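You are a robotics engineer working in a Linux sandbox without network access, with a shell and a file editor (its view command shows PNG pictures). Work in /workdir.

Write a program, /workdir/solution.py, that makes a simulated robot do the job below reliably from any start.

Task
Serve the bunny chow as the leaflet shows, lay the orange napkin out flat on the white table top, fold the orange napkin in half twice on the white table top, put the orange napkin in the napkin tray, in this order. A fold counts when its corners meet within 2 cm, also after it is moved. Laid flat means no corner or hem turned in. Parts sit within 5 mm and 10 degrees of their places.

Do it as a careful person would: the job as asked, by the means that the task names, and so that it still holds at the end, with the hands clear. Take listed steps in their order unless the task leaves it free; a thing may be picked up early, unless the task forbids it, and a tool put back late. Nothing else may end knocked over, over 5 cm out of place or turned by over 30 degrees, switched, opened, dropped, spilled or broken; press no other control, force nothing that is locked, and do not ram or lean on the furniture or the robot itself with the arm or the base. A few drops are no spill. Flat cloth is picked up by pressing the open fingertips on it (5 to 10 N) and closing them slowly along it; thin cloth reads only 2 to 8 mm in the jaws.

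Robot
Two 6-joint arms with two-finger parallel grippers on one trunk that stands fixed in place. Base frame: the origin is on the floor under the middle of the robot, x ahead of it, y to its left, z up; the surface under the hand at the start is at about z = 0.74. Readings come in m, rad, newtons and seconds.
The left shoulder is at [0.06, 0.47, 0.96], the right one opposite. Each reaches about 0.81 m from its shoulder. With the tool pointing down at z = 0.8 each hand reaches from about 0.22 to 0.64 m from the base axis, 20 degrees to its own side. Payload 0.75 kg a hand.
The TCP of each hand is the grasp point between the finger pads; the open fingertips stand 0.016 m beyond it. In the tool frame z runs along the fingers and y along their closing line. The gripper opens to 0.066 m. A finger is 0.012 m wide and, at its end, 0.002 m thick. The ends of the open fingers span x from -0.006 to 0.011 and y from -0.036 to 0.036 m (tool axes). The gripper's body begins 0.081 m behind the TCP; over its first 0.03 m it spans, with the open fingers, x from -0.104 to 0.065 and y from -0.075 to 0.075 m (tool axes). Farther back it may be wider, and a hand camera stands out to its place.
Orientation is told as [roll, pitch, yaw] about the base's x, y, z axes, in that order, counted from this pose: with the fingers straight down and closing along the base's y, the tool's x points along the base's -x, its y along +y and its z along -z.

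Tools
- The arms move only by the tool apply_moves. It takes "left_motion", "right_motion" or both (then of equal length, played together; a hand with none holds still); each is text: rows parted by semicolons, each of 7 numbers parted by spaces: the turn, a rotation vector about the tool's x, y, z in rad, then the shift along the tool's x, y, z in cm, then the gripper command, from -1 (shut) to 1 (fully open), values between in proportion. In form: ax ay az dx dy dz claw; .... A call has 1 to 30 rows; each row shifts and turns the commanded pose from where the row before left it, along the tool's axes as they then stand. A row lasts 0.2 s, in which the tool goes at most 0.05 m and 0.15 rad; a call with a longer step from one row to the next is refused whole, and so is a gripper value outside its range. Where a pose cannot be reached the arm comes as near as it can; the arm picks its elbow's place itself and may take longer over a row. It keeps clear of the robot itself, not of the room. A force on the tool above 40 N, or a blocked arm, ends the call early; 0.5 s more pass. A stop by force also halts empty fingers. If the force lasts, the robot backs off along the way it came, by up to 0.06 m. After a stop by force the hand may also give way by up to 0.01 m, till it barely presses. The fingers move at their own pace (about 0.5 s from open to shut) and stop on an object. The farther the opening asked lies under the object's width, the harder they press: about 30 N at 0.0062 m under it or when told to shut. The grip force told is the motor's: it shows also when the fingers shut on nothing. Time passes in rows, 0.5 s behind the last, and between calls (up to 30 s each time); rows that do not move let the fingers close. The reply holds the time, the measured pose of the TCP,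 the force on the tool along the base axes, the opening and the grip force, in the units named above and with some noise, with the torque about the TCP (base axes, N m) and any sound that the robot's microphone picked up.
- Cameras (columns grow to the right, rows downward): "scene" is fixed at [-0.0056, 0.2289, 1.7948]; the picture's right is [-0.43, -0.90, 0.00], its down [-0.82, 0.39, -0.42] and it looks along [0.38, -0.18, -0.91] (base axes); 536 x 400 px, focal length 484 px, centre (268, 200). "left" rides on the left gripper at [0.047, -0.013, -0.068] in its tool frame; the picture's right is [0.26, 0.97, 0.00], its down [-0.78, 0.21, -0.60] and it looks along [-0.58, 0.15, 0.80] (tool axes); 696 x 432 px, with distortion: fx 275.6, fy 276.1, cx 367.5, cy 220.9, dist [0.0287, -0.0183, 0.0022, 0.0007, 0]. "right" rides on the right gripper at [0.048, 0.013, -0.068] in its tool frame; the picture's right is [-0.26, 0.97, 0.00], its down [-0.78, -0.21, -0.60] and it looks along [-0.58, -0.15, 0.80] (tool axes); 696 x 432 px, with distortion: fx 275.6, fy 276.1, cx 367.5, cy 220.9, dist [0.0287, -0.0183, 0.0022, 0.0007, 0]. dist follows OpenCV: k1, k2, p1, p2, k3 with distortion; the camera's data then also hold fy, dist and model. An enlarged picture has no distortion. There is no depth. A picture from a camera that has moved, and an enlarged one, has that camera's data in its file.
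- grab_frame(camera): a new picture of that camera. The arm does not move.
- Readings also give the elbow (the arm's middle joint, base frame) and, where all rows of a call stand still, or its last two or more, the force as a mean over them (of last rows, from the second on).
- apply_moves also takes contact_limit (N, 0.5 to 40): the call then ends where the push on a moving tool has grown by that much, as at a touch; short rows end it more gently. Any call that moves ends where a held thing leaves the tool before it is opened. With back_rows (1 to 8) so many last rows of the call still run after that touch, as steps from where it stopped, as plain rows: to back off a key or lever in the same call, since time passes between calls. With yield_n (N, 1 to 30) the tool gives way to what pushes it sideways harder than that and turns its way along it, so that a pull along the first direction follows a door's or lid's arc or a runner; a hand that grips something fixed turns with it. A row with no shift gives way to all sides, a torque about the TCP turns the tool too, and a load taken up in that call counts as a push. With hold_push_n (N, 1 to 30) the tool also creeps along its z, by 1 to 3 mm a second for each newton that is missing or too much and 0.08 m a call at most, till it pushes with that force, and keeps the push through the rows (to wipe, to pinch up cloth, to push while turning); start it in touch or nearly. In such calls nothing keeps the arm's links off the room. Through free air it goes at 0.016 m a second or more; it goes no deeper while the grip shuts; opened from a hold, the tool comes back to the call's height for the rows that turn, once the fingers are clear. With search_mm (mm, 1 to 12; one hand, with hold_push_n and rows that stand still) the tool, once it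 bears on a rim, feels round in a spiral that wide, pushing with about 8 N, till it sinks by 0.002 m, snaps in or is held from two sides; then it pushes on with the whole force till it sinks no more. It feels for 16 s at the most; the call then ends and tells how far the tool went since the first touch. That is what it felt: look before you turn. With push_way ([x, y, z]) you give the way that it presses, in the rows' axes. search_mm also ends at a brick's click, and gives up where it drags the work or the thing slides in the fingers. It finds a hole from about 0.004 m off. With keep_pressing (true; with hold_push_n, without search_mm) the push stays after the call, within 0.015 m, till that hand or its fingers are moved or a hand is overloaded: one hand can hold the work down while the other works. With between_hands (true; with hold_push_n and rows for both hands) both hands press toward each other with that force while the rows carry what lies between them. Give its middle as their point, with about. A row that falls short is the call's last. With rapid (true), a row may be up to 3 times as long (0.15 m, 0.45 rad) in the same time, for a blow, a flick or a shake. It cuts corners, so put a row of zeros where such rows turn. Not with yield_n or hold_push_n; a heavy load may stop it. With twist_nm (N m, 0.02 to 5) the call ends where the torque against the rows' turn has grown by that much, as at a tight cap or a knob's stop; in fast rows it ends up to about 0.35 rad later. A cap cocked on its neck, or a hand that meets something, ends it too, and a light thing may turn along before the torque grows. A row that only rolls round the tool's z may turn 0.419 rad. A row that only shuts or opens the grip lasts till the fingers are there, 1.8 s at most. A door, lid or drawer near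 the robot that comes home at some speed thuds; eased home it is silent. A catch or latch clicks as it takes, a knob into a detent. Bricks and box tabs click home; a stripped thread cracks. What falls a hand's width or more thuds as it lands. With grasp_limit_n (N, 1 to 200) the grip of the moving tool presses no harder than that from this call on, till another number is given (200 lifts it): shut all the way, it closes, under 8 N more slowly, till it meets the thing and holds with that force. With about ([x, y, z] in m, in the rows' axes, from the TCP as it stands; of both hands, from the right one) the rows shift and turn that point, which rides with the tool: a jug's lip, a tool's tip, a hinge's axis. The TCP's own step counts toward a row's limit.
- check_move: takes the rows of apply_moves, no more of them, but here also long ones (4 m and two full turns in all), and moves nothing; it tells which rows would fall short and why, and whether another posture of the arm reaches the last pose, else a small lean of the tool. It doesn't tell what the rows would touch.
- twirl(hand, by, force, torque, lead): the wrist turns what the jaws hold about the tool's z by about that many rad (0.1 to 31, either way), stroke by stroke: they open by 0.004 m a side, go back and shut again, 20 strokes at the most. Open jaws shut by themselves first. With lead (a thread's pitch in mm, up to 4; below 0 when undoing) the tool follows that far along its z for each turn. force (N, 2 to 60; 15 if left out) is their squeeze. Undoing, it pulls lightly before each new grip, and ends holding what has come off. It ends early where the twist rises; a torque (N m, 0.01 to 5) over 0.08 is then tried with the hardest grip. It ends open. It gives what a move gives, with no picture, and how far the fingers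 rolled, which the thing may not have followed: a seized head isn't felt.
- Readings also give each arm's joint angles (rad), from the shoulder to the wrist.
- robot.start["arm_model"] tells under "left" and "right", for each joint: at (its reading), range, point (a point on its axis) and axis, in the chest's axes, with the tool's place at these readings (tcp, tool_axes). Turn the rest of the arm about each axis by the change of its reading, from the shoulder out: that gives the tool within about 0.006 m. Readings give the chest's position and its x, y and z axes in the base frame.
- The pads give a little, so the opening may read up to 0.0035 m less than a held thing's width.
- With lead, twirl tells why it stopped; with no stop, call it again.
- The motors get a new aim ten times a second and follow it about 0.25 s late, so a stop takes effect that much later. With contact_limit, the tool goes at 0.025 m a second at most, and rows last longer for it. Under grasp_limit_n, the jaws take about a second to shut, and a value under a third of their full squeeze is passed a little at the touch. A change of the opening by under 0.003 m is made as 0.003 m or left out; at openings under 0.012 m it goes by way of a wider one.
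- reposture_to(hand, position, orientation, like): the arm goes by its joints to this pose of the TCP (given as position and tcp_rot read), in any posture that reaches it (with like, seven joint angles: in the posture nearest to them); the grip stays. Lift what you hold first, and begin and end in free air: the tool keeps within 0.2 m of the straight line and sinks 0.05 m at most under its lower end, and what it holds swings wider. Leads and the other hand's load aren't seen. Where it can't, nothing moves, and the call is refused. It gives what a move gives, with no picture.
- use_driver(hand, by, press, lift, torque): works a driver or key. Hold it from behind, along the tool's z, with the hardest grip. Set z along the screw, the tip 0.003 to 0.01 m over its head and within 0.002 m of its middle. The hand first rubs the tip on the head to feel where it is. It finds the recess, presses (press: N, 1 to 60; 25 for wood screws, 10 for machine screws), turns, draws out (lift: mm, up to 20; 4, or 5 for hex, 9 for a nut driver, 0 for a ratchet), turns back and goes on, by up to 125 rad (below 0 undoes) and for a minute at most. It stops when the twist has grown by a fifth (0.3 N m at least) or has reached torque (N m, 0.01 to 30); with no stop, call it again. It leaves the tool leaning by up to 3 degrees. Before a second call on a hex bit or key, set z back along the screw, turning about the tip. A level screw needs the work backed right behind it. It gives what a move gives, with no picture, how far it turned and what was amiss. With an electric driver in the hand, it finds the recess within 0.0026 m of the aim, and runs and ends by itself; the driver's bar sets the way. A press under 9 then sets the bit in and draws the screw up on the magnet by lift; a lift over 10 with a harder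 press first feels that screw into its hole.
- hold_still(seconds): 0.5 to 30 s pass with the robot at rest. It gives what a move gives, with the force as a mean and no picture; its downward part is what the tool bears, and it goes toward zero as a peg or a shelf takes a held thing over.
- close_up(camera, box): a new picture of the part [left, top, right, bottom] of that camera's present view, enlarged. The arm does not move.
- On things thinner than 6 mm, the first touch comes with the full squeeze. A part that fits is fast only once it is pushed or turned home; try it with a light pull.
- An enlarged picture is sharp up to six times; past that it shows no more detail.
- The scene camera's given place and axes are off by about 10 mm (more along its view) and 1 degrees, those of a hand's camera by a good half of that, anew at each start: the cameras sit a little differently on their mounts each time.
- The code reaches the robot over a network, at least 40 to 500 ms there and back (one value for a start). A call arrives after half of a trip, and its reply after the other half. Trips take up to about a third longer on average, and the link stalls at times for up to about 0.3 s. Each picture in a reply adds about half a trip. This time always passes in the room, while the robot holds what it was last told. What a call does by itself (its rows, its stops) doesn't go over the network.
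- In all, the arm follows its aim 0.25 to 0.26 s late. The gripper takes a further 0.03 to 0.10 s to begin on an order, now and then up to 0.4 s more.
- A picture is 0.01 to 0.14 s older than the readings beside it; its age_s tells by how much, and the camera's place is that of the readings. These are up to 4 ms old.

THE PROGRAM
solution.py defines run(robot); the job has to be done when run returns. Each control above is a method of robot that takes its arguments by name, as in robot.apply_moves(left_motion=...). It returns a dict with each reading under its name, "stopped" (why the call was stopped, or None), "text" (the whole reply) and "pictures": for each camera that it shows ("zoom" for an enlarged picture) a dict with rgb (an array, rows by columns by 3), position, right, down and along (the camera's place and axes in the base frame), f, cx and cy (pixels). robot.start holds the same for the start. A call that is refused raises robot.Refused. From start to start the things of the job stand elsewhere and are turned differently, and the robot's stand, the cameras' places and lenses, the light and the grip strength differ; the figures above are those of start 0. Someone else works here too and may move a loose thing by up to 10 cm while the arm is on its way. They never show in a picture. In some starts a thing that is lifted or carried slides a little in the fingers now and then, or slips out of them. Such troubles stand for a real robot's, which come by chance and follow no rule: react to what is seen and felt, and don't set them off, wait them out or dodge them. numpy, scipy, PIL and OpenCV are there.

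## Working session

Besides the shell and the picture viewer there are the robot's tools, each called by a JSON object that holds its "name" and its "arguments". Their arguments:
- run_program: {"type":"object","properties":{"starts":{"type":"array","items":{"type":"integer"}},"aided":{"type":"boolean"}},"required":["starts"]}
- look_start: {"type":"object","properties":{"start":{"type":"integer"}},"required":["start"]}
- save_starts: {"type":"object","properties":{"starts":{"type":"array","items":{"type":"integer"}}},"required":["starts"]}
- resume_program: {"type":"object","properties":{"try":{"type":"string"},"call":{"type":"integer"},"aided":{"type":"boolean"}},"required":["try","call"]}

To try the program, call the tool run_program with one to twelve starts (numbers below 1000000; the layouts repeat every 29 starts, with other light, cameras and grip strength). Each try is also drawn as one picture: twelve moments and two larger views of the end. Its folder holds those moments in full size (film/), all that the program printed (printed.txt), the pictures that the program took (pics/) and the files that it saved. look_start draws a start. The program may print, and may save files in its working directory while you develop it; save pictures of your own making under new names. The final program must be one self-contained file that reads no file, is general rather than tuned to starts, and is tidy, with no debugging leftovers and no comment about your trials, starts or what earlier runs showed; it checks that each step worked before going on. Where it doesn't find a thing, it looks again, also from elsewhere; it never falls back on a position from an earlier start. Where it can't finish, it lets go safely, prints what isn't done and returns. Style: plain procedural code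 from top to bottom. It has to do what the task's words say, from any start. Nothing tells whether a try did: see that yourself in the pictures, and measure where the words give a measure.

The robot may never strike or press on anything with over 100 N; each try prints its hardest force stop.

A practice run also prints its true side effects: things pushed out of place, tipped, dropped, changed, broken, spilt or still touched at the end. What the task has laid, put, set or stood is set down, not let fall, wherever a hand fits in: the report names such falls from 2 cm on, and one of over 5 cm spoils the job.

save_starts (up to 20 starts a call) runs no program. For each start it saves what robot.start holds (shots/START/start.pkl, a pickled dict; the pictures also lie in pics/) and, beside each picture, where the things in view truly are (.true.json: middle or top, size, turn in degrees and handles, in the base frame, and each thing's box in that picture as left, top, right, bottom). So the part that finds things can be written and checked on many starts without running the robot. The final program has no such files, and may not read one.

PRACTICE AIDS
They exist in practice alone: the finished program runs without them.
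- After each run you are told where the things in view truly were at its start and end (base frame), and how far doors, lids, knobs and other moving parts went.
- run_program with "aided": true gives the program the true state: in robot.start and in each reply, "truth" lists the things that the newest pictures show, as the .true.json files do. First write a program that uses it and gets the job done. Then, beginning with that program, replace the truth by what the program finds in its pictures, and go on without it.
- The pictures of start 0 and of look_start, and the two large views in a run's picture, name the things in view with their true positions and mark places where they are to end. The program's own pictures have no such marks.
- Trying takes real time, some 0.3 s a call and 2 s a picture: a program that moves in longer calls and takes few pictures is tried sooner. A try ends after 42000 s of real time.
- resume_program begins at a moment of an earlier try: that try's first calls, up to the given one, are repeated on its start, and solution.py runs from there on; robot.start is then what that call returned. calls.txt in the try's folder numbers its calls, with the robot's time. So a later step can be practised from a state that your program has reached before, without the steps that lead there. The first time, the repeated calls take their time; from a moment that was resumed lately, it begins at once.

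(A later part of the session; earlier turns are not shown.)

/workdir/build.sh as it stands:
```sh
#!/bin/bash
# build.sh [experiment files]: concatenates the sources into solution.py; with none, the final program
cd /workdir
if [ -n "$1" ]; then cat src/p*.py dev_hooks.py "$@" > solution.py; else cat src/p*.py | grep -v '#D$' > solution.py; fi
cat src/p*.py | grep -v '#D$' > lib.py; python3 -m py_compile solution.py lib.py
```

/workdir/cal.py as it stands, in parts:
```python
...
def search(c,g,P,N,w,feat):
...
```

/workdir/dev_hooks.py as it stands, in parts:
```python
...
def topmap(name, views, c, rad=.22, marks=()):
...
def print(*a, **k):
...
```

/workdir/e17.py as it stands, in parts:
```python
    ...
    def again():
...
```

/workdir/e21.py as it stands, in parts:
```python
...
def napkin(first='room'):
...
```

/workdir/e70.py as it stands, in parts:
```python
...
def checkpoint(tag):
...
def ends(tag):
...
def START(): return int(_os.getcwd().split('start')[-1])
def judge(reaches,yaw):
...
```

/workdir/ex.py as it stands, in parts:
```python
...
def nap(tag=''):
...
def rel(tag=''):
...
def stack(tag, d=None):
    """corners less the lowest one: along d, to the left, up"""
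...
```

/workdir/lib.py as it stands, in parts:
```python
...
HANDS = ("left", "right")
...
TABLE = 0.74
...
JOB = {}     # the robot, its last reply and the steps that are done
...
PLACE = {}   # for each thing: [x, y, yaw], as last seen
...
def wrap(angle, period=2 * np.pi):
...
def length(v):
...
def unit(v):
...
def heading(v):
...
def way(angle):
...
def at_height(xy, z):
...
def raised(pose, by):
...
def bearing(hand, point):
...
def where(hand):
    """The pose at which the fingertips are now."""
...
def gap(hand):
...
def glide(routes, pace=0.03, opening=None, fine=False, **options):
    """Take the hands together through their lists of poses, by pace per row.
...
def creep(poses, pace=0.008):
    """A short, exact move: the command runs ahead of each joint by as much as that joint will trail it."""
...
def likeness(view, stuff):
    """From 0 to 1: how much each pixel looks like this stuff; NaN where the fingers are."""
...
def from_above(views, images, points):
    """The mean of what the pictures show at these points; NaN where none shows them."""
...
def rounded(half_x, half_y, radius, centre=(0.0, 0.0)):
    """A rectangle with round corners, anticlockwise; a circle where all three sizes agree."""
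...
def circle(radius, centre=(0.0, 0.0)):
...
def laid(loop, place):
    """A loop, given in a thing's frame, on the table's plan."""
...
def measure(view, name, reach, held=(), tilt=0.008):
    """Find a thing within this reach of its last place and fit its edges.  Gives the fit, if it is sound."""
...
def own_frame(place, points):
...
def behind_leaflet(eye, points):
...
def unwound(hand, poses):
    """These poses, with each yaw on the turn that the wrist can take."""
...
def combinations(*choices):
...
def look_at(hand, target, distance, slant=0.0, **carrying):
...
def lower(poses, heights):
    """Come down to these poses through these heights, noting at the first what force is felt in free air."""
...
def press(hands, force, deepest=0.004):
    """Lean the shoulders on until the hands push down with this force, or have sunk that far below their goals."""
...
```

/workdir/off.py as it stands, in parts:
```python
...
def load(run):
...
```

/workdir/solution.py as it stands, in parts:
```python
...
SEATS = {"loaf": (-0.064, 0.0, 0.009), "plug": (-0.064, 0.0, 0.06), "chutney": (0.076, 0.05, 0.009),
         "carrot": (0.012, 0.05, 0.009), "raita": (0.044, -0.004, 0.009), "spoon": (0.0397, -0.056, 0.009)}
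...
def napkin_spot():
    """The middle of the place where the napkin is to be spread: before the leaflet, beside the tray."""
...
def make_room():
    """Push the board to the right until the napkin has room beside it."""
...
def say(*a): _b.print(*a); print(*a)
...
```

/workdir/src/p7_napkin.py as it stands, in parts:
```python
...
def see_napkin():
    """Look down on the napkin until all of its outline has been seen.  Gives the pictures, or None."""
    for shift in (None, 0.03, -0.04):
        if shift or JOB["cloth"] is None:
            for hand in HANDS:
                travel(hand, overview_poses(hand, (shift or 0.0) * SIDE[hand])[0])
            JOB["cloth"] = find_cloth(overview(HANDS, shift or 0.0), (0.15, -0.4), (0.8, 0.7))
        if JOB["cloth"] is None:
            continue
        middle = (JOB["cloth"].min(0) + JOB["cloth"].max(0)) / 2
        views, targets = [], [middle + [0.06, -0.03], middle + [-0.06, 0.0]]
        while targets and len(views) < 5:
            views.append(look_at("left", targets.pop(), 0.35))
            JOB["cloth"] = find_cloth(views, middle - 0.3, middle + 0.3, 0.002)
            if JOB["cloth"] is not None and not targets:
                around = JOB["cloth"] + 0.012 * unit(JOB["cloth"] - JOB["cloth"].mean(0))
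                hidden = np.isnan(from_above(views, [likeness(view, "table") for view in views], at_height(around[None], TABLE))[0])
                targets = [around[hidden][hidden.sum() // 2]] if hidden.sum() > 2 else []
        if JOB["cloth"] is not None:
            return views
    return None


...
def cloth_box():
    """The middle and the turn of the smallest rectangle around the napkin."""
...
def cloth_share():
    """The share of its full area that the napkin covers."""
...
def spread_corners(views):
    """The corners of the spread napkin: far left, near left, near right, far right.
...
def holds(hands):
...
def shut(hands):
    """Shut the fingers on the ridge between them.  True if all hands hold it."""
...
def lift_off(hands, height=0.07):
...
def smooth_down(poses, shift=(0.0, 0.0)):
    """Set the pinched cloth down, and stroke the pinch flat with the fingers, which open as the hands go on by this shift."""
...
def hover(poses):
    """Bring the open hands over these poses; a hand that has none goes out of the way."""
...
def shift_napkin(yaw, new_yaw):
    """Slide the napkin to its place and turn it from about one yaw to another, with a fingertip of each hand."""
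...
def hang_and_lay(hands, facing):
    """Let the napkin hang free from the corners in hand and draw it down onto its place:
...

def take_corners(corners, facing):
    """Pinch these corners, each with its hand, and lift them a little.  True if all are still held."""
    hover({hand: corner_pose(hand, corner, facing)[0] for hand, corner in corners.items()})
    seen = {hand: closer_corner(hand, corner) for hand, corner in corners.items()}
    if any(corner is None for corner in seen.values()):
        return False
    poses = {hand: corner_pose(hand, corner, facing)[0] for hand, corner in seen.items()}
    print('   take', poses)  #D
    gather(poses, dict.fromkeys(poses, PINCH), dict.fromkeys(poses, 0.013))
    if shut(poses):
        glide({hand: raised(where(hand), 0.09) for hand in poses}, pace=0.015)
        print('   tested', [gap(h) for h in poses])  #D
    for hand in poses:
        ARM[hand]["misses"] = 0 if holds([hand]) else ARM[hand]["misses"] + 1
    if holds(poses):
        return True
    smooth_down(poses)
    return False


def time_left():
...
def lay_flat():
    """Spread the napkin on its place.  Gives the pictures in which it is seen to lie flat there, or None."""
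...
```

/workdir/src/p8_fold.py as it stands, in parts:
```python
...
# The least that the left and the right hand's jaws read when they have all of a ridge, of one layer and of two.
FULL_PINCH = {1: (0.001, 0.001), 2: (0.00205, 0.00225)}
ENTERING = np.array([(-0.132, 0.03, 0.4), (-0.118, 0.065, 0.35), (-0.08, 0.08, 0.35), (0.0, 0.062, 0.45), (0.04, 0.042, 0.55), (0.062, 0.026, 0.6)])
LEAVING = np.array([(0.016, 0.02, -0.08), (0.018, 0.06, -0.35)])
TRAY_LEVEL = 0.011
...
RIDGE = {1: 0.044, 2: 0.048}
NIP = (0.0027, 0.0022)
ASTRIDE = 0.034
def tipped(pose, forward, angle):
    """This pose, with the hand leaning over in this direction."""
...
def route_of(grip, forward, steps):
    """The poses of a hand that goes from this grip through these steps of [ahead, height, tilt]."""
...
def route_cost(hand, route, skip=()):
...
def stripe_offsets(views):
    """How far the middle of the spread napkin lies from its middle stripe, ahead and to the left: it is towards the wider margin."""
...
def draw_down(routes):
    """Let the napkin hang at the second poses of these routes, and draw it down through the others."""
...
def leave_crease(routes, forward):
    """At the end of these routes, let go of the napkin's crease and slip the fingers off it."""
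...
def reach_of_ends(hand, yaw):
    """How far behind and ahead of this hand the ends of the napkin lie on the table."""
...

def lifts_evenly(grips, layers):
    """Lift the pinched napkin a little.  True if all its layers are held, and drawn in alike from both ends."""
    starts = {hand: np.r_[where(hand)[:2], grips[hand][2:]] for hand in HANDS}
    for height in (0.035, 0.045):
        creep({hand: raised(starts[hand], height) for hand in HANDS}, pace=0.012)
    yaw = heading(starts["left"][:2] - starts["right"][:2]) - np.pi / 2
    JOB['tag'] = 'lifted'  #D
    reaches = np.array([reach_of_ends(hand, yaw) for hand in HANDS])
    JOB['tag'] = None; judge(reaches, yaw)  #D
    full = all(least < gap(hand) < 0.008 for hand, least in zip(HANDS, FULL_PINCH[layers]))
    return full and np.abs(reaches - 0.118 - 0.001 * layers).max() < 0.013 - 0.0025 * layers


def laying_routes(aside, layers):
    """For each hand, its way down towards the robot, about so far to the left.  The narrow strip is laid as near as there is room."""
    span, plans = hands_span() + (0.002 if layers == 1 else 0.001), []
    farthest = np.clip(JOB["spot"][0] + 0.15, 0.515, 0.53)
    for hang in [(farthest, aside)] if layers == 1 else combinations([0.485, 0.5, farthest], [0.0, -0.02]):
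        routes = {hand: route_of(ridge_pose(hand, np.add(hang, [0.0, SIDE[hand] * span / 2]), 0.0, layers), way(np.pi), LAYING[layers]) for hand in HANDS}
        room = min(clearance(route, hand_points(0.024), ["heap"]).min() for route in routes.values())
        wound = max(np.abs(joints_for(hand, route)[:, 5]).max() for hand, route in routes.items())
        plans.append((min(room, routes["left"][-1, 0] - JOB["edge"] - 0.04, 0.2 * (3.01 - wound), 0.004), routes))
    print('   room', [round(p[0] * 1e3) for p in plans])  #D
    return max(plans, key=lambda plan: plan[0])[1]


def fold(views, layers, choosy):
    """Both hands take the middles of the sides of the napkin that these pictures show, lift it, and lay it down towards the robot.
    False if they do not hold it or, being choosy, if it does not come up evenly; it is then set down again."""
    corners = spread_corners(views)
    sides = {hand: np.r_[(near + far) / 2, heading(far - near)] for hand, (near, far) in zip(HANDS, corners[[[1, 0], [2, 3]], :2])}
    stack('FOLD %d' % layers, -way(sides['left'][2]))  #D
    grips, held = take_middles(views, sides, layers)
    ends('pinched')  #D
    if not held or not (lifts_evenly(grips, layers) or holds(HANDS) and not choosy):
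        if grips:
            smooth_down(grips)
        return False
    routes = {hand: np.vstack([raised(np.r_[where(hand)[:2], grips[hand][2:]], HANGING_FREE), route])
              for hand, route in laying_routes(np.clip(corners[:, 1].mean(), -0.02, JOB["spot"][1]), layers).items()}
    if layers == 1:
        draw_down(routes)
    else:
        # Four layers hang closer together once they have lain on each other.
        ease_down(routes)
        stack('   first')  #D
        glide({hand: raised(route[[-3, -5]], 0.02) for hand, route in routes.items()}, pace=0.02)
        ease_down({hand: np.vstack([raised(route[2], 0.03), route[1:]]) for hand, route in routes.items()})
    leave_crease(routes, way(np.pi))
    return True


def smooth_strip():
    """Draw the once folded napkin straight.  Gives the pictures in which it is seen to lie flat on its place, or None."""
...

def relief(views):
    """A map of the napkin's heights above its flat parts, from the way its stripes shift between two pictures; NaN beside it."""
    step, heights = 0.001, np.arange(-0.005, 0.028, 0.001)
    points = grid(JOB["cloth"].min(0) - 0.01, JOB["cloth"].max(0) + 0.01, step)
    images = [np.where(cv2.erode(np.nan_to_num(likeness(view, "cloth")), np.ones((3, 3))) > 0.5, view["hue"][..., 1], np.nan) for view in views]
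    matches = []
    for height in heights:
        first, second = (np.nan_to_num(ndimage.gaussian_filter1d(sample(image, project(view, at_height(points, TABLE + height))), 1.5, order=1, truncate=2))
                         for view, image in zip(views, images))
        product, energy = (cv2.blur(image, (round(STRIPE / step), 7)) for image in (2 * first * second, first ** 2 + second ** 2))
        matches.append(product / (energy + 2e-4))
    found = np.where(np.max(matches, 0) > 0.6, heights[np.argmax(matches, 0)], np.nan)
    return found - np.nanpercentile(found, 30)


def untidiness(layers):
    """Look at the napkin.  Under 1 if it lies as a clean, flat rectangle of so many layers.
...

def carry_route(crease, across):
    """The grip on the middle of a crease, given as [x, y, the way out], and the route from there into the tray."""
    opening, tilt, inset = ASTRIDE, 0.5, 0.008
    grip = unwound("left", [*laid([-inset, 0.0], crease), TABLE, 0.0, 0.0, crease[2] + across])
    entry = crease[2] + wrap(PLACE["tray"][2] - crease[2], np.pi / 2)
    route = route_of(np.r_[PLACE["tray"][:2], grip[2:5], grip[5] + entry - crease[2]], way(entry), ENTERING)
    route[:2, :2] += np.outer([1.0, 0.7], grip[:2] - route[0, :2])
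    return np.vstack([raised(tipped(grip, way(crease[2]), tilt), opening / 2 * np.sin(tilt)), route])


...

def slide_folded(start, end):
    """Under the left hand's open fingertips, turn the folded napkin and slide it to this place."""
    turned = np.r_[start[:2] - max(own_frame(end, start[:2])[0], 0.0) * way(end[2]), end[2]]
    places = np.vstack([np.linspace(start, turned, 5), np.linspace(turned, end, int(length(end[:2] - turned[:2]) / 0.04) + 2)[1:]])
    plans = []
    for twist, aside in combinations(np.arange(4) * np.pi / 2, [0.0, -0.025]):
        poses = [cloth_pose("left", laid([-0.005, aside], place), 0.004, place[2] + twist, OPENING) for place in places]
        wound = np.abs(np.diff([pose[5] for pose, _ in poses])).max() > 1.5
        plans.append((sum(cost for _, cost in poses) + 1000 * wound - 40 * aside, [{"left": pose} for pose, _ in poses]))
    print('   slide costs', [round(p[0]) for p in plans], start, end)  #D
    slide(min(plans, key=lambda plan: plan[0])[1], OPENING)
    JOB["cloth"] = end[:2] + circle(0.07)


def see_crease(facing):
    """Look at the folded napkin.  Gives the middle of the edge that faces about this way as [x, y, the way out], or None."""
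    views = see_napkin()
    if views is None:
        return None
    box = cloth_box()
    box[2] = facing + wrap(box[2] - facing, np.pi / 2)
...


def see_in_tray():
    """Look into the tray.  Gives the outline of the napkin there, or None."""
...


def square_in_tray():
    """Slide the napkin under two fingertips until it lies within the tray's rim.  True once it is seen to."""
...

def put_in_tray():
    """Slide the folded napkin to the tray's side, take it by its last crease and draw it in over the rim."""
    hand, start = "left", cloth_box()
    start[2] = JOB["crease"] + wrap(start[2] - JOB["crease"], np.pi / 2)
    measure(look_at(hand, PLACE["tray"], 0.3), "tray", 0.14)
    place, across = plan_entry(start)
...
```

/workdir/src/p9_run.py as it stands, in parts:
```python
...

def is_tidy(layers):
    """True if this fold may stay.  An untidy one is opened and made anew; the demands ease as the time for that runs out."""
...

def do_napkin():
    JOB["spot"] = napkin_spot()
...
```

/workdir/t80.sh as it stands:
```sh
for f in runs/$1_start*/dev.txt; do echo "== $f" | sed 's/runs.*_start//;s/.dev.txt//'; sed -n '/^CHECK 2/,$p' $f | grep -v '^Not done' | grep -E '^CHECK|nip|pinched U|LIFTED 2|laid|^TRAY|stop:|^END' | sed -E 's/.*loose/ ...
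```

```bash
cd /workdir; python3 -c "
import cv2,numpy as np
I=[cv2.resize(cv2.imread('runs/196_start119/x%02d_lay.png'%i),(480,480)) for i in (2,3,4,5)]
cv2.imwrite('v/a.png',np.hstack(I))"; grep -n "def find_cloth" -A22 src/p*.py | cut -d- -f3- | cut -c1-190; grep -n "def likeness" -B3 -A22 src/p2_sight.py | cut -c1-190; grep -n "def make_view" -A32 src/p2_sight.py | cut -c1-190
```

```text
src/p5_serve.py:14:def find_cloth(views, low, high, step=0.003):
    """The outline of the napkin on the table in this area, or None."""
    points = at_height(grid(low, high, step), TABLE + 0.002)
    mask = np.nan_to_num(from_above(views, [likeness(view, "cloth") for view in views], points)) > 0.5
    for name in PLACE:
        if name in PATCH:
            mask &= distance_to(name, points)[0] > 0
    return largest_piece(mask, points)


def find_table_edge(views):
    """Where the table top begins, on the robot's side."""
    points = at_height(grid((0.1, -0.4), (0.45, 0.4), 0.003), TABLE)
    share = np.nan_to_num(from_above(views, [likeness(view, "table") for view in views], points)).mean(1)
    return points[np.argmax(share > 0.6 * share.max()), 0, 0]


def find_things(views):
    """Find the leaflet, the table's edge, the loose parts and the napkin in pictures of the whole table."""
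    if "leaflet" not in PLACE:
        place, score = find_leaflet(views)
        if score > 0.25:
            PLACE["leaflet"] = place
101-    return np.clip(np.minimum(value - low, high - value) / soft + 0.5, 0, 1)
102-
103-
104:def likeness(view, stuff):
105-    """From 0 to 1: how much each pixel looks like this stuff; NaN where the fingers are."""
106-    light, red, yellow = np.moveaxis(view["hue"], -1, 0)
107-    glaring = view["rgb"][..., 0] > 246
108-    if stuff == "table":
109-        like = between(np.hypot(red, yellow), -1, 0.055, 0.04) * between(light, -0.9, 9, 0.3)
110-    elif stuff == "dark wood":
111-        like = between(red, 0.07, 0.36, 0.06) * between(yellow - red, -0.25, 0.03, 0.06) * between(light, -9, -0.35, 0.2)
112-    elif stuff == "pale wood":
113-        like = between(red, 0.09, 0.29, 0.05) * between(yellow - red, 0.07, 0.33, 0.06) * between(light, -1.1, 9, 0.2)
114-    elif stuff == "bread":
115-        like = between(red, np.where(glaring, -9, 0.012), 0.1, 0.025) * between(yellow, 0.075, 0.25, 0.04) * between(light, -0.7, 9, 0.2)
116-    elif stuff == "orange":
117-        like = between(red, 0.28, 9, 0.1) * between(yellow, 0.3, 9, 0.1) * between(light, -1.3, 9, 0.2)
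118-    elif stuff == "cloth":
119-        orange = (red > np.where(glaring, 0.25, 0.33)) & (yellow > 0.2) & (light > -1.9)
120-        like = cv2.dilate(orange.astype(np.uint8), np.ones((15, 15), np.uint8)) * between(yellow, 0.06, 9, 0.04)
121-        like = cv2.morphologyEx(like * np.maximum(between(red, 0.12, 9, 0.1), glaring), cv2.MORPH_CLOSE, np.ones((7, 7), np.uint8))
122-    elif stuff == "cloth on wood":
123-        like = cv2.morphologyEx(between(red, 0.39, 9, 0.08), cv2.MORPH_CLOSE, np.ones((17, 17), np.uint8))
124-    elif stuff == "chutney":
125-        like = between(red, 0.15, 9, 0.1) * between(red - yellow, 0.1, 9, 0.1) * between(light, -9, -0.9, 0.3)
126-    else:
64:def make_view(hand, picture):
65-    """A hand camera's picture, freed of distortion and measured against the table's colour.
66-    'tone' holds brightness, redness and yellowness as differences, 'hue' as log ratios."""
67-    focal = np.array([picture["f"], picture.get("fy", picture["f"])], float)
68-    centre = np.array([picture["cx"], picture["cy"]], float)
69-    matrix = np.array([[focal[0], 0, centre[0]], [0, focal[1], centre[1]], [0, 0, 1]])
70-    dist = np.array(picture.get("dist", np.zeros(5)), float)
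71-    rgb = cv2.undistort(picture["rgb"], matrix, dist)
72-    inside = (cv2.undistort(np.full(rgb.shape[:2], 255, np.uint8), matrix, dist) == 255).astype(np.uint8)
73-    white = table_colour(rgb, ARM[hand]["white"])
74-    level = (cv2.GaussianBlur(rgb.astype(np.float32), (0, 0), 0.7) / white).astype(np.float32)
75-    mix = np.array([[0, 1, 0], [1, -1, 0], [0, 1, -1]], np.float32)
76-    offset, mounted = ARM[hand]["mount"]
77-    axes = camera_axes(picture) @ mounted.T
78-    return place_view(dict(hand=hand, rgb=rgb, inside=inside, focal=focal, centre=centre, gap=gap(hand), white=white,
79-                           tone=cv2.transform(level, mix), hue=cv2.transform(np.log(level + 0.045), mix),
80-                           joints=inverse(hand, picture["position"] - axes @ offset, axes)))
81-
82-
83-def look(hand):
84-    """A picture taken once the hand has come to rest."""
85-    tcp, axes = read_tool(hand, JOB["reply"])
86-    last = tcp + axes @ ARM[hand]["mount"][0]
87-    for _ in range(4):
88-        picture = JOB["robot"].grab_frame(camera=hand)["pictures"][hand]
89-        moved, last = length(last - picture["position"]), np.array(picture["position"])
90-        if moved < 0.0007:
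91-            break
92-    return make_view(hand, picture)
93-
94-
95-def shown(view, points):
96-    """The share of these points that lie in the free part of the picture."""
```

View /workdir/v/a.png

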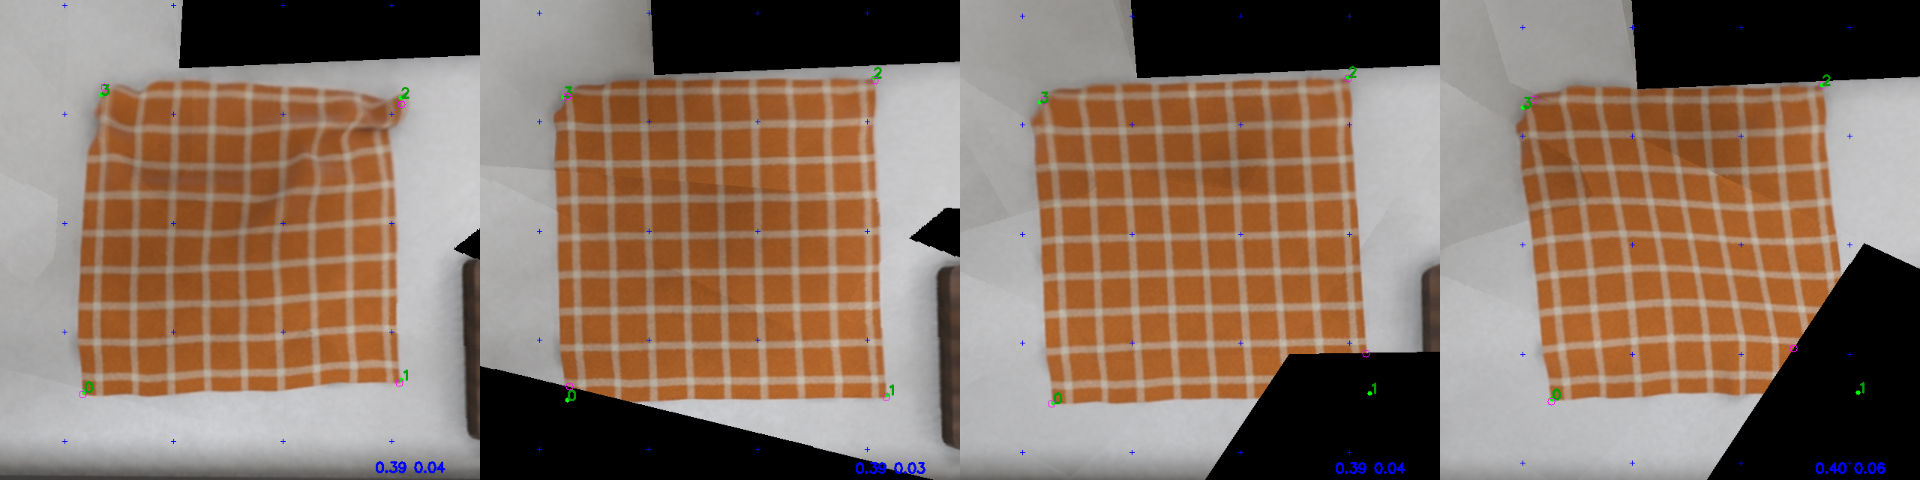

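```bash
cd /workdir; grep -n "def from_above" -A22 src/p2_sight.py | cut -c1-190; grep -n "def before_leaflet" -B3 -A10 src/p*.py | cut -c1-210; grep -n "def napkin_spot" -A12 src/p*.py | cut -c1-210;  grep -n "def project" -A14 src/p2_sight.py | cut -c1-190; grep -n "def sample" -A10 src/p2_sight.py | cut -c1-190
```

```text
136:def from_above(views, images, points):
137-    """The mean of what the pictures show at these points; NaN where none shows them."""
138-    total = weight = 0.0
139-    for view, image in zip(views, images):
140-        seen = sample(image, project(view, points))
141-        steep = (unit(view["eye"] - points)[..., 2] ** 4) * ~np.isnan(seen) * ~behind_leaflet(view["eye"], points)
142-        total, weight = total + np.nan_to_num(seen) * steep, weight + steep
143-    return np.where(weight > 0.02, total / np.maximum(weight, 1e-9), np.nan).astype(np.float32)
144-
145-
146-# ---------------------------------------------------------------- the things' shapes
147-
148-def rounded(half_x, half_y, radius, centre=(0.0, 0.0)):
149-    """A rectangle with round corners, anticlockwise; a circle where all three sizes agree."""
150-    angles = (np.arange(4)[:, None] + np.linspace(0, 1, 11)) * np.pi / 2
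151-    corners = np.array([[1, 1], [-1, 1], [-1, -1], [1, -1]]) * [half_x - radius, half_y - radius]
152-    points = (corners[:, None] + radius * way(angles)).reshape(-1, 2) + centre
153-    return points[length(points - np.roll(points, 1, 0)) > 1e-6]
154-
155-
156-def circle(radius, centre=(0.0, 0.0)):
157-    return rounded(radius, radius, radius, centre)
158-
src/p2_sight.py-411-LEAFLET_HALF, LEAFLET_HEIGHT, LEAFLET_SLOPE = 0.21, 0.265, 0.45
src/p2_sight.py-412-
src/p2_sight.py-413-
src/p2_sight.py:414:def before_leaflet(points):
src/p2_sight.py-415-    return LEAFLET_SLOPE * (points[..., 2] - TABLE) - own_frame(PLACE["leaflet"], points)[..., 0]
src/p2_sight.py-416-
src/p2_sight.py-417-
src/p2_sight.py-418-def behind_leaflet(eye, points):
src/p2_sight.py-419-    if "leaflet" not in PLACE:
src/p2_sight.py-420-        return np.zeros(points.shape[:-1], bool)
src/p2_sight.py-421-    ahead, beyond = before_leaflet(eye), np.minimum(before_leaflet(points), 0)
src/p2_sight.py-422-    crossing = eye + (points - eye) * (ahead / (ahead - beyond + 1e-9))[..., None]
src/p2_sight.py-423-    return (beyond < 0) & (np.abs(own_frame(PLACE["leaflet"], crossing)[..., 1]) < LEAFLET_HALF + 0.015)
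src/p2_sight.py-424-
src/p6_board.py:8:def napkin_spot():
src/p6_board.py-9-    """The middle of the place where the napkin is to be spread: before the leaflet, beside the tray."""
src/p6_board.py-10-    farthest = PLACE["leaflet"][0] if "leaflet" in PLACE else JOB["edge"] + 0.41
src/p6_board.py-11-    x = min(max(JOB["edge"] + 0.185, 0.42), farthest - 0.185)
src/p6_board.py-12-    return np.array([max(x, 0.365), min(0.03, outline("tray")[:, 1].min() - 0.19)])
src/p6_board.py-13-
src/p6_board.py-14-
src/p6_board.py-15-def see_board():
src/p6_board.py-16-    """Measure the board, looking farther around where it has been moved."""
src/p6_board.py-17-    hand = nearer_hand(PLACE["board"])
src/p6_board.py-18-    for distance, reach in ((0.3, 0.04), (0.36, 0.14)):
src/p6_board.py-19-        view = look_at(hand, PLACE["board"], distance)
src/p6_board.py-20-        if measure(view, "board", 0.0) or measure(view, "board", reach):
16:def project(view, points):
17-    local = (points - view["eye"]) @ view["axes"]
18-    return local[..., :2] / np.maximum(local[..., 2:], 1e-4) * view["focal"] + view["centre"]
19-
20-
21-def sample(image, pixels, outside=np.nan):
22-    pixels = np.clip(pixels, -9, 9999).astype(np.float32)
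23-    return cv2.remap(image, pixels[..., 0], pixels[..., 1], cv2.INTER_LINEAR, borderValue=(outside,) * 3)
24-
25-
26-def finger_points(opening, sign, back):
27-    """The four corners of a finger's cross-section, so far behind its end (tool frame)."""
28-    inner, outer = opening / 2 + 0.092 * back, opening / 2 + 0.0017 + 0.407 * back
29-    near, far, z = 0.0085 + 0.204 * back, -0.0014 - 0.352 * back, TIP[2] - back
30-    return np.array([[near, sign * outer, z], [near, sign * inner, z], [far, sign * inner, z], [far, sign * outer, z]])
21:def sample(image, pixels, outside=np.nan):
22-    pixels = np.clip(pixels, -9, 9999).astype(np.float32)
23-    return cv2.remap(image, pixels[..., 0], pixels[..., 1], cv2.INTER_LINEAR, borderValue=(outside,) * 3)
24-
25-
26-def finger_points(opening, sign, back):
27-    """The four corners of a finger's cross-section, so far behind its end (tool frame)."""
28-    inner, outer = opening / 2 + 0.092 * back, opening / 2 + 0.0017 + 0.407 * back
29-    near, far, z = 0.0085 + 0.204 * back, -0.0014 - 0.352 * back, TIP[2] - back
30-    return np.array([[near, sign * outer, z], [near, sign * inner, z], [far, sign * inner, z], [far, sign * outer, z]])
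31-
```

```bash
cd /workdir; python3 - <<'E'
import glob,re
# lay-flat statistics in runs 193-196
for run in (193,194,195,196):
    out=[]
    for f in sorted(glob.glob('runs/%d_start*/dev.txt'%run)):
        t=open(f).read()
        a=re.search(r'checkpoint room call \d+ time ([\d.]+)',t);b=re.search(r'checkpoint flat call \d+ time ([\d.]+)',t)
        pre=t.split('FOLD 1')[0]
        out.append('%s:%s/%s L%d P%d'%(f.split('start')[1][:-8],a and round(float(a[1])),b and round(float(b[1])),pre.count('   pair'),pre.count('   pull left')))
    print(run,' | '.join(out))
E
```

```text
193 100:None/None L1 P1 | 110:None/None L1 P1 | 115:None/None L1 P1 | 118:None/None L1 P0 | 119:None/None L2 P1 | 120:None/None L1 P3 | 89:None/None L1 P2 | 90:None/None L1 P2 | 92:None/None L1 P2 | 96:None/None L3 P2 | 98:None/None L1 P1 | 99:None/None L1 P2
194 100:None/None L2 P3 | 101:None/None L2 P2 | 109:None/None L2 P2 | 110:None/None L1 P2 | 115:None/None L1 P1 | 118:None/None L1 P2 | 119:None/None L1 P1 | 120:None/None L1 P1 | 89:None/None L2 P9 | 92:None/None L1 P1 | 98:None/None L1 P3 | 99:None/None L1 P2
195 100:None/None L1 P1 | 101:None/None L2 P2 | 109:None/None L3 P5 | 110:None/None L1 P1 | 115:None/None L1 P1 | 118:None/None L1 P1 | 119:None/None L1 P1 | 120:None/None L1 P1 | 92:None/None L3 P6 | 96:None/None L1 P1 | 98:None/None L1 P1 | 99:None/None L1 P2
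196 100:None/528 L1 P1 | 101:None/789 L2 P2 | 111:None/585 L1 P2 | 115:None/618 L1 P2 | 116:None/463 L2 P2 | 117:None/632 L1 P1 | 118:None/464 L1 P1 | 119:None/None L4 P5 | 120:None/454 L1 P1 | 96:None/472 L1 P1 | 98:None/567 L1 P1 | 99:None/524 L1 P1
```

```bash
cd /workdir; grep -rhoE "the held thing left the tool.{20,250}" runs/*/printed.txt runs/*/dev.txt 2>/dev/null | sed -E 's/[0-9.-]+/N/g' | sort | uniq -c | sort -rn | head -5; sed -n '/^FOLD 2/,$p' runs/196_start118/dev.txt | cut -c1-200 | head -24; python3 - <<'E'
import pickle
d=pickle.load(open('runs/196_start118/log.pkl','rb'))
for e in d['log']:
    if e['reply'].get('stopped'): print(e['call'],e['reply']['stopped'],e['reply']['left_finger_gap'],e['reply']['left_grasp_force'])
E
```

```text
     22 the held thing left the tool; the commanded pose is now the measured one [('stopped in row N (right hand)', 'the held thing left the tool; the commanded pose is now the measured one')]
      7 the held thing left the tool; the commanded pose is now the measured one [('stopped in row N (left hand)', 'the held thing left the tool; the commanded pose is now the measured one')]
      1 the held thing left the tool; the commanded pose is now the measured one
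FOLD 2 1>2: 2,6,-2 0>2: -292,3,-2 3>2: -288,7,-1 | z 3 top 9 max 294
   middle right ahead 0 taken 2 hem 1 score 0.68
   middle left ahead 1 taken 2 hem 1 score 0.55
   middle right ahead 0 taken 2 hem 6 score 0.64
   lag -1
   touch [ 1 -1  3] 6N 46 [3 2 3] 7N 46 loose [16, 15] nip ['8.0/0', '8.5/0']   [425] stop: row 4 (left hand): the held thing left the tool; the comman []
 nip ['2.3/28', '2.5/1']
   pinched U 29 L 12 shift 4/12 y -2,10 top 23
   [426] stop: row 2 (left hand): the held thing left the tool; the comman []
LIFTED 2 seen [[121, 125], [129, 133]] true [122 124 127 143] [-13 -14 -18   3] h [46, 37] [0.0035, 0.0025] False
STRIP share 0.472 [0.74 0.86 0.89 0.48] [134. 145. 296. 299.] 1>2: 0,10,-2 0>2: -297,-4,-2 3>2: -274,10,-2 | z 3 top 15 max 297
checkpoint turned2 call 445 time 642.8
FOLD 2 1>2: 0,10,-2 0>2: -297,-2,-2 3>2: -274,12,-2 | z 3 top 15 max 297
   middle right ahead -10 taken 8 hem -5 score 0.47
   middle left ahead 0 taken 6 hem 2 score 0.53
   middle right ahead -11 taken 8 hem -2 score 0.42
   lag -4
   touch [ 0 -1  3] 8N 42 [2 3 3] 8N 40 loose [16, 16] nip ['8.3/0', '8.0/0']   [463] stop: row 4 (left hand): the held thing left the tool; the comman []
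 nip ['5.5/2', '2.5/1']
   pinched U 16 L 11 shift 8/6 y -9,16 top 25
   [465] stop: row 1 (left hand): the held thing left the tool; the comman []
LIFTED 2 seen [[123, 125], [126, 135]] true [120 120 125 143] [-13 -14 -18   5] h [43, 41] [0.0044, 0.0025] False
   [471] stop: row 1 (left hand): the held thing left the tool; the comman []
   [472] stop: row 2 (left hand): the held thing left the tool; the comman []
467 stopped in row 1 (left hand): the held thing left the tool; the commanded pose is now the measured one 0.0044 4.4
469 stopped in row 1 (left hand): the held thing left the tool; the commanded pose is now the measured one 0.0044 4.4
533 stopped in row 1 (left hand): the held thing left the tool; the commanded pose is now the measured one 0.0041 3.8
535 stopped in row 1 (left hand): the held thing left the tool; the commanded pose is now the measured one 0.0041 3.8
```

```bash
cd /workdir; for f in runs/19[356]_start*/dev.txt; do grep -E "^(F2|BESIDE|TRAY)" $f | awk -v f=$f '{printf "%s %s(top %s) ",$1,$3,$NF}END{if(NR)print f}'; done | sed 's/runs.//;s/.dev.txt//'; grep -n "def make_room" -A16 src/p6_board.py | cut -c1-200; grep -n "def awkwardness" -A10 src/p*.py | cut -c1-200
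```

```text
F2 29(top 27) BESIDE 28(top 27) TRAY 17(top 24) 193_start100
F2 39(top 23) 193_start110
F2 12(top 14) BESIDE 10(top 14) TRAY 6(top 16) 193_start115
F2 80(top 27) 193_start118
F2 12(top 15) BESIDE 11(top 14) TRAY 7(top 15) 193_start119
F2 12(top 15) BESIDE 10(top 16) TRAY 6(top 22) 193_start120
F2 37(top 24) 193_start89
F2 89(top 29) 193_start90
F2 14(top 14) BESIDE 13(top 15) TRAY 12(top 18) 193_start92
F2 219(top 35) 193_start96
F2 25(top 23) BESIDE 24(top 21) TRAY 19(top 28) 193_start98
F2 14(top 14) BESIDE 13(top 15) TRAY 8(top 17) 193_start99
F2 47(top 25) BESIDE 45(top 23) TRAY 43(top 23) TRAY 43(top 21) 195_start100
F2 18(top 20) 195_start101
F2 128(top 43) 195_start110
F2 13(top 14) BESIDE 11(top 14) TRAY 8(top 17) 195_start115
F2 79(top 22) BESIDE 68(top 19) TRAY 20(top 19) 195_start118
F2 53(top 20) BESIDE 51(top 20) TRAY 51(top 24) 195_start120
F2 57(top 26) BESIDE 48(top 18) TRAY 22(top 29) 195_start96
F2 94(top 19) 195_start98
F2 17(top 24) BESIDE 16(top 21) TRAY 19(top 23) TRAY 19(top 22) 195_start99
F2 66(top 24) BESIDE 65(top 22) BESIDE 64(top 22) TRAY 67(top 36) TRAY 66(top 28) TRAY 67(top 28) TRAY 68(top 28) 196_start100
F2 26(top 23) 196_start101
F2 22(top 24) BESIDE 21(top 23) TRAY 10(top 24) 196_start111
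F2 9(top 18) BESIDE 7(top 18) TRAY 5(top 23) 196_start115
F2 14(top 22) BESIDE 13(top 23) TRAY 10(top 25) 196_start116
F2 9(top 14) 196_start117
F2 93(top 25) 196_start118
F2 16(top 15) BESIDE 15(top 15) TRAY 9(top 17) 196_start120
F2 10(top 13) BESIDE 9(top 14) TRAY 4(top 18) 196_start96
F2 8(top 14) BESIDE 8(top 14) TRAY 5(top 18) 196_start98
F2 16(top 16) BESIDE 15(top 19) TRAY 9(top 17) 196_start99
70:def make_room():
71-    """Push the board to the right until the napkin has room beside it."""
72-    excess = outline("board")[:, 1].max() - (JOB["spot"][1] - 0.195)
73-    return excess < 0.012 or slide_board(PLACE["board"][:2] - [0, excess])
src/p5_serve.py:109:def awkwardness(hand, poses, openings, skip):
src/p5_serve.py-110-    """The cost of working at these poses: 100 or more where they are out of reach or touch something."""
src/p5_serve.py-111-    cost = np.maximum(strain(hand, poses), strain(hand, backed(poses, HOVER)) / 2) + strain(hand, raised(poses, HOVER)) // 100 * 2
src/p5_serve.py-112-    cost[cost >= 50] = 200.0
src/p5_serve.py-113-    for opening in np.unique(openings):
src/p5_serve.py-114-        these = (cost < 50) & (openings == opening)
src/p5_serve.py-115-        room = np.minimum(*(clearance(p[these], hand_points(opening), skip) for p in (poses, backed(poses, 0.025))))
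src/p5_serve.py-116-        cost[these] += np.clip(1 - room / 0.014, 0, 9) ** 2 * 6 + 100 * (room < 0)
src/p5_serve.py-117-    return cost
src/p5_serve.py-118-
src/p5_serve.py-119-
```

```bash
cd /workdir; cp -r src src_bak_0015; python3 - <<'E'
def sub(p,a,b):
    s=open(p).read();assert s.count(a)==1,(p,a,s.count(a));open(p,'w').write(s.replace(a,b))
def between(p,a,b,new):
    s=open(p).read();i=s.index(a);j=s.index(b,i) if b else len(s);open(p,'w').write(s[:i]+new+s[j:])
p='src/p7_napkin.py'
sub(p,'''                around = JOB["cloth"] + 0.012 * unit(JOB["cloth"] - JOB["cloth"].mean(0))
                hidden = np.isnan(from_above(views, [likeness(view, "table") for view in views], at_height(around[None], TABLE))[0])
''','''                around = at_height(JOB["cloth"] + 0.012 * unit(JOB["cloth"] - JOB["cloth"].mean(0)), TABLE)
                hidden = np.isnan(from_above(views, [likeness(view, "table") for view in views], around[None])[0])
                hidden &= ~behind_leaflet(views[0]["eye"], around)
''')
p='src/p8_fold.py'
sub(p,'NIP = (0.0027, 0.0022)','NIP = (0.0015, 0.0012)')
sub(p,'2: (0.00205, 0.00225)}','2: (0.00225, 0.00262)}')
sub(p,'''LEAVING =''','''DRESSING = np.array([(-0.05, 0.03, 0.4), (-0.036, 0.062, 0.35), (-0.005, 0.072, 0.35), (0.032, 0.052, 0.45), (0.055, 0.031, 0.55), (0.068, 0.015, 0.6)])
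LEAVING =''')
between(p,'def lifts_evenly(','def laying_routes(','''def unevenness(grips, layers):
    """Lift the pinched napkin a little.  Under 1 if all its layers are held, and drawn in alike from both ends."""
    starts = {hand: np.r_[where(hand)[:2], grips[hand][2:]] for hand in HANDS}
    for height in (0.035, 0.045):
        creep({hand: raised(starts[hand], height) for hand in HANDS}, pace=0.012)
    yaw = heading(starts["left"][:2] - starts["right"][:2]) - np.pi / 2
    JOB['tag'] = 'lifted'  #D
    reaches = np.array([reach_of_ends(hand, yaw) for hand in HANDS])
    JOB['tag'] = None; judge(reaches, yaw)  #D
    full = all(least < gap(hand) < 0.008 for hand, least in zip(HANDS, FULL_PINCH[layers]))
    slack = [hand for hand in HANDS if JOB["reply"][hand + "_grasp_force"] < 5.5]
    if slack:
        shut(slack)
    return np.abs(reaches - 0.118 - 0.001 * layers).max() / (0.013 - 0.0025 * layers) if full else 9.0


''')
sub(p,'def fold(views, layers, choosy):','def fold(views, layers, tolerance):')
sub(p,'False if they do not hold it or, being choosy, if it does not come up evenly; it is then set down again.','False if they do not hold it or if it comes up too unevenly; it is then set down again.')
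sub(p,'if not held or not (lifts_evenly(grips, layers) or holds(HANDS) and not choosy):','if not held or unevenness(grips, layers) > tolerance or not holds(HANDS):')
between(p,'def carry_route(','def slide_folded(','''def carry_route(crease, across, goal, steps):
    """The grip on the middle of a crease, given as [x, y, the way out], and the route from there through these steps to a goal."""
    tilt, inset = 0.5, 0.008
    grip = unwound("left", [*laid([-inset, 0.0], crease), TABLE, 0.0, 0.0, crease[2] + across])
    entry = crease[2] + wrap(goal[2] - crease[2], np.pi / 2)
    route = route_of(np.r_[goal[:2], grip[2:5], grip[5] + entry - crease[2]], way(entry), steps)
    route[:2, :2] += np.outer([1.0, 0.7], grip[:2] - route[0, :2])
    return np.vstack([raised(tipped(grip, way(crease[2]), tilt), ASTRIDE / 2 * np.sin(tilt)), route])


def folded_place():
    """The middle of the folded napkin, and the way that its last crease faces."""
    box = cloth_box()
    return np.r_[box[:2], JOB["crease"] + wrap(box[2] - JOB["crease"], np.pi / 2)]


def plan_entry():
    """Where the napkin is to lie beside the tray, and how the hand is turned against its crease."""
    start, plans = folded_place(), []
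    for entry, across in combinations(PLACE["tray"][2] + np.arange(4) * np.pi / 2, [-np.pi / 2, np.pi / 2]):
        place = np.r_[PLACE["tray"][:2] - 0.235 * way(entry), start[2] + wrap(entry - start[2])]
        route = carry_route(np.r_[laid([0.074, 0.0], place), entry], across, PLACE["tray"], ENTERING)
        cost = route_cost("left", route, ["tray"]) + 100 * (np.abs(route[:, 5] - bearing("left", route)).max() > 2.8)
        cost += 100 * (laid(rounded(0.074, 0.074, 0.0), place)[:, 0].min() < JOB["edge"] + 0.01) + 100 * (np.sin(entry) < 0.25)
        plans.append((cost + 20 * length(place[:2] - start[:2]), place, across))
    print('   carry costs', [round(p[0]) for p in plans], PLACE['tray'])  #D
    return min(plans, key=lambda plan: plan[0])[1:]


''')
between(p,'def see_crease(','def see_in_tray(','''def see_crease():
    """Look at the folded napkin.  Gives the middle of its last crease as [x, y, the way out], or None."""
    views = see_napkin()
    if views is None:
        return None
    place = folded_place()
    ahead, aside = own_frame(place, JOB["cloth"]).T
    middle = (aside[ahead > 0.03].min() + aside[ahead > 0.03].max()) / 2
    rel('BESIDE'); topmap('beside', views, place[:2], .16)  #D
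    return np.r_[laid([ahead[np.abs(aside - middle) < 0.02].max(), middle], place), place[2]]


def draw_by_crease(place, across, goal, steps):
    """Slide the folded napkin to this place, take it by its last crease and draw it through these steps to the goal.  True if it was taken."""
    for _ in range(5):
        start = folded_place()
        if length(start[:2] - place[:2]) > 0.02 or abs(wrap(start[2] - place[2])) > 0.25:
            slide_folded(start, np.r_[place[:2], start[2] + wrap(place[2] - start[2])])
        crease = see_crease()
        if crease is None:
            return False
        print('   beside', ((folded_place() - place) * 1e3).round())  #D
        if length(folded_place()[:2] - place[:2]) > 0.02:
            continue
        grip, *route = carry_route(crease, across, goal, steps)
        hover({"left": grip})
        glide({"left": raised(grip, 0.04)}, pace=0.015, opening=ASTRIDE)
        lower({"left": grip}, [0.022, 0.01, 0.003])
        press(["left"], 3.0, 0.006)
        if shut(["left"]):
            stack('   gripped')  #D
            draw_down({"left": np.array(route)})
            leave_crease({"left": np.array(route)}, way(place[2]))
            return True
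        lift_off(["left"])
    return False


def dress():
    """Draw the twice folded napkin along the table by its last crease, which pulls the slack out of its layers.  True if it was taken."""
    goal = np.array([max(JOB["edge"] + 0.12, 0.37), JOB["spot"][1] + 0.09, np.pi / 2])
    return draw_by_crease(goal - [0.0, 0.145, 0.0], -np.pi / 2, goal, DRESSING)


''')
sub(p,'''    JOB["cloth"] = end[:2] + circle(0.07)
''','''    JOB.update(cloth=end[:2] + circle(0.07), crease=end[2])
''')
between(p,'def put_in_tray(',None,'''def put_in_tray():
    """Slide the folded napkin to the tray's side and draw it in over the rim.  True once it is seen to lie within."""
    measure(look_at("left", PLACE["tray"], 0.3), "tray", 0.14)
    return draw_by_crease(*plan_entry(), PLACE["tray"], ENTERING) and square_in_tray()
''')
E
grep -h "carry costs" runs/196_start*/dev.txt; grep -n "route\[:2, :2\]" src/p8_fold.py; grep -n "def measure" -A16 src/p*.py | cut -c1-190
```

```text
   carry costs [2, 902, 832, 634, 211, 111, 489, 489] [0.3229 0.3067 1.5394]
   carry costs [106, 206, 6, 405, 820, 111, 211, 211] [0.3637 0.3459 0.6446]
   carry costs [4, 307, 910, 910, 813, 113, 210, 210] [0.3968 0.4291 1.4067]
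   carry costs [209, 209, 4, 707, 912, 713, 214, 114] [0.3804 0.4343 0.2213]
   carry costs [306, 107, 4, 605, 311, 110, 211, 111] [0.4498 0.3465 0.3012]
   carry costs [2, 705, 908, 907, 211, 111, 325, 322] [0.3585 0.3244 1.4083]
   carry costs [326, 325, 2, 705, 908, 510, 212, 112] [ 0.3552  0.3439 -0.0258]
   carry costs [2, 902, 409, 409, 414, 111, 608, 608] [0.462  0.303  1.2931]
271:    route[:2, :2] += np.outer([1.0, 0.7], grip[:2] - route[0, :2])
src/p2_sight.py:366:def measure(view, name, reach, held=(), tilt=0.008):
src/p2_sight.py-367-    """Find a thing within this reach of its last place and fit its edges.  Gives the fit, if it is sound."""
src/p2_sight.py-368-    places, level = [PLACE[name]], LEVEL.get(name, 0.0)
src/p2_sight.py-369-    if reach:
src/p2_sight.py-370-        others = [thing for thing in PLACE if thing in PATCH and thing != name and name != "board" and not (level and thing in ("board", "loaf"))]
src/p2_sight.py-371-        guess, score = spot([view], name, PLACE[name][:2] - reach, PLACE[name][:2] + reach, level, others)
src/p2_sight.py-372-        guess[2] = PLACE[name][2] + wrap(guess[2] - PLACE[name][2], PERIOD.get(name, 1e-9))
src/p2_sight.py-373-        places += [guess] * (score > 0.2)
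src/p2_sight.py-374-    on_top = [body_of(part) for part in on_board() if name == "board" or (name, part) == ("loaf", "plug")]
src/p2_sight.py-375-    free = without(view, [*held, *on_top])
src/p2_sight.py-376-    spread = [0.01, 0.01, 0.002 + tilt / 30, tilt, tilt, 0.1 if name in PERIOD else 0.001]
src/p2_sight.py-377-    fit = max((fit_thing(view, name, at_height(place, TABLE + level), turn(2, place[2]), spread, reaches=(14, 8, 4, 2, 2), free=free)
src/p2_sight.py-378-               for place in places), key=lambda fit: fit["met"])
src/p2_sight.py-379-    if fit["share"] < 0.5 or fit["met"] * fit["share"] < (30 if name in ("board", "tray") else 18):
src/p2_sight.py-380-        return None
src/p2_sight.py-381-    settle(name, place_of(fit))
src/p2_sight.py-382-    return fit
```

```bash
cd /workdir; python3 - <<'E'
def sub(p,a,b):
    s=open(p).read();assert s.count(a)==1,(p,a,s.count(a));open(p,'w').write(s.replace(a,b))
def between(p,a,b,new):
    s=open(p).read();i=s.index(a);j=s.index(b,i) if b else len(s);open(p,'w').write(s[:i]+new+s[j:])
p='src/p7_napkin.py'
sub(p,'''def take_corners(corners, facing):
    """Pinch these corners, each with its hand, and lift them a little.  True if all are still held."""''','''def take_corners(corners, facing, skim=0.0):
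    """Pinch these corners, each with its hand, and lift them a little.  True if all are still held.
    To take the upper of two layers alone, the fingers shut so much higher, on the top of the ridge."""''')
sub(p,'''    if shut(poses):
        glide({hand: raised(where(hand), 0.09)''','''    if skim:
        creep({hand: raised(where(hand), skim) for hand in poses})
    if shut(poses):
        glide({hand: raised(where(hand), 0.09)''')
sub(p,"""        print('   tested', [gap(h) for h in poses])  #D""","""        nap('   tested %s %s' % (skim, [gap(h) for h in poses]))  #D""")
sub(p,'''    if holds(poses):
        return True
    smooth_down(poses)''','''    if holds(poses) and (not skim or max(map(gap, poses)) < 0.00215):
        return True
    smooth_down(poses)''')
p='src/p8_fold.py'
sub(p,'''def relief(views):''','''def open_fold():
    """If the napkin lies folded once, open it: with its hems turned to the far side, lift it by the corners of its upper layer."""
    for skim in (0.006, 0.005, 0.008, 0.004, 0.007):
        views = see_napkin()
        if views is None or not 0.35 < cloth_share() < 0.62:
            return
        corners = spread_corners(views)
        if np.ptp(corners[:, 0]) > np.ptp(corners[:, 1]):
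            shift_napkin(-np.pi / 2, 0.0)
        elif take_corners(dict(left=corners[0], right=corners[3]), 1, skim):
            return hang_and_lay(HANDS, 1)


def relief(views):''')
p='src/p9_run.py'
between(p,'def is_tidy(','def do_napkin(','''def leniency():
    """How untidy a fold may be and yet stay; else it is opened and made anew.  The demands ease as the time for that runs out."""
    return np.interp(time_left(), [250.0, 500.0], [3.0, 1.2])


def fold_once():
    """Spread the napkin and fold it in half.  True once it is seen to lie so."""
    for tolerance in (1.0, 1.2, 2.0, 3.0, 3.0):
        views = lay_flat()
        if views is None:
            return False
        JOB["done"].append("napkin laid flat")
        JOB["offsets"] = stripe_offsets(views)
        checkpoint('flat')  #D
        if fold(views, 1, tolerance):
            return untidiness(2) < 1.2 * leniency()
    return False


def settles_tidily():
    """Look at the twice folded napkin, and dress it where it lies slack.  True if it may stay."""
    for limit in (0.78, 1.0):
        mess = untidiness(4)
        if not limit < mess < 2.5 or not dress():
            return mess < leniency()
    return untidiness(4) < leniency()


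def fold_again():
    """Turn the once folded napkin a quarter round, its crease to the left, and fold it in half.  True once it is seen to lie so."""
    shift_napkin(0.0, -np.pi / 2)
    for tolerance in (1.0, 1.2, 1.4, 1.4, 1.4):
        views = smooth_strip()
        if views is None:
            return False
        checkpoint('turned')  #D
        if fold(views, 2, tolerance):
            return settles_tidily()
    return False


def fold_twice():
    """Spread the napkin and fold it twice, anew until both folds are tidy.  True once they are."""
    while time_left() > 0:
        if fold_once():
            JOB["done"].append("first fold")
            if fold_again():
                JOB["done"].append("second fold")
                return True
        if time_left() > 0:
            JOB["done"] = list(SEATS)
            open_fold()
    return False


''')
E
cat > e82.py <<'E'
_srv=serve
def serve(name):
    r=_srv(name)
    if not r: say('SERVE FAILED',name)
    return r or name=='spoon'
_ease=ease_down
def ease_down(routes):
    _ease(routes);stack('   laid %s'%[round(gap(h)*1e4) for h in HANDS])
def settles_tidily():
    untidiness(4);t=JOB['reply']['time'];r=dress();print('DRESS',r,round(JOB['reply']['time']-t));untidiness(4);return True
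def do_napkin():
    global TIME_ALLOWED
    JOB['spot']=napkin_spot();make_room()
    TIME_ALLOWED=850.
    if not fold_once(): return
    TIME_ALLOWED=1000.
    if START()%2==0:
        if fold_again() and JOB['reply']['time']<960: put_in_tray()
    else:
        while time_left()>100:
            print('OPEN',JOB['reply']['time']);open_fold();nap('OPENED %d'%JOB['reply']['time'])
            if not fold_once(): break
def clear_hands(): pass
E
./build.sh ex.py e70.py e82.py && python3 undef.py solution.py; sed -i "s/'^CHECK|nip/'^CHECK|^DRESS|nip/" t80.sh
```

```text
undefined []
```

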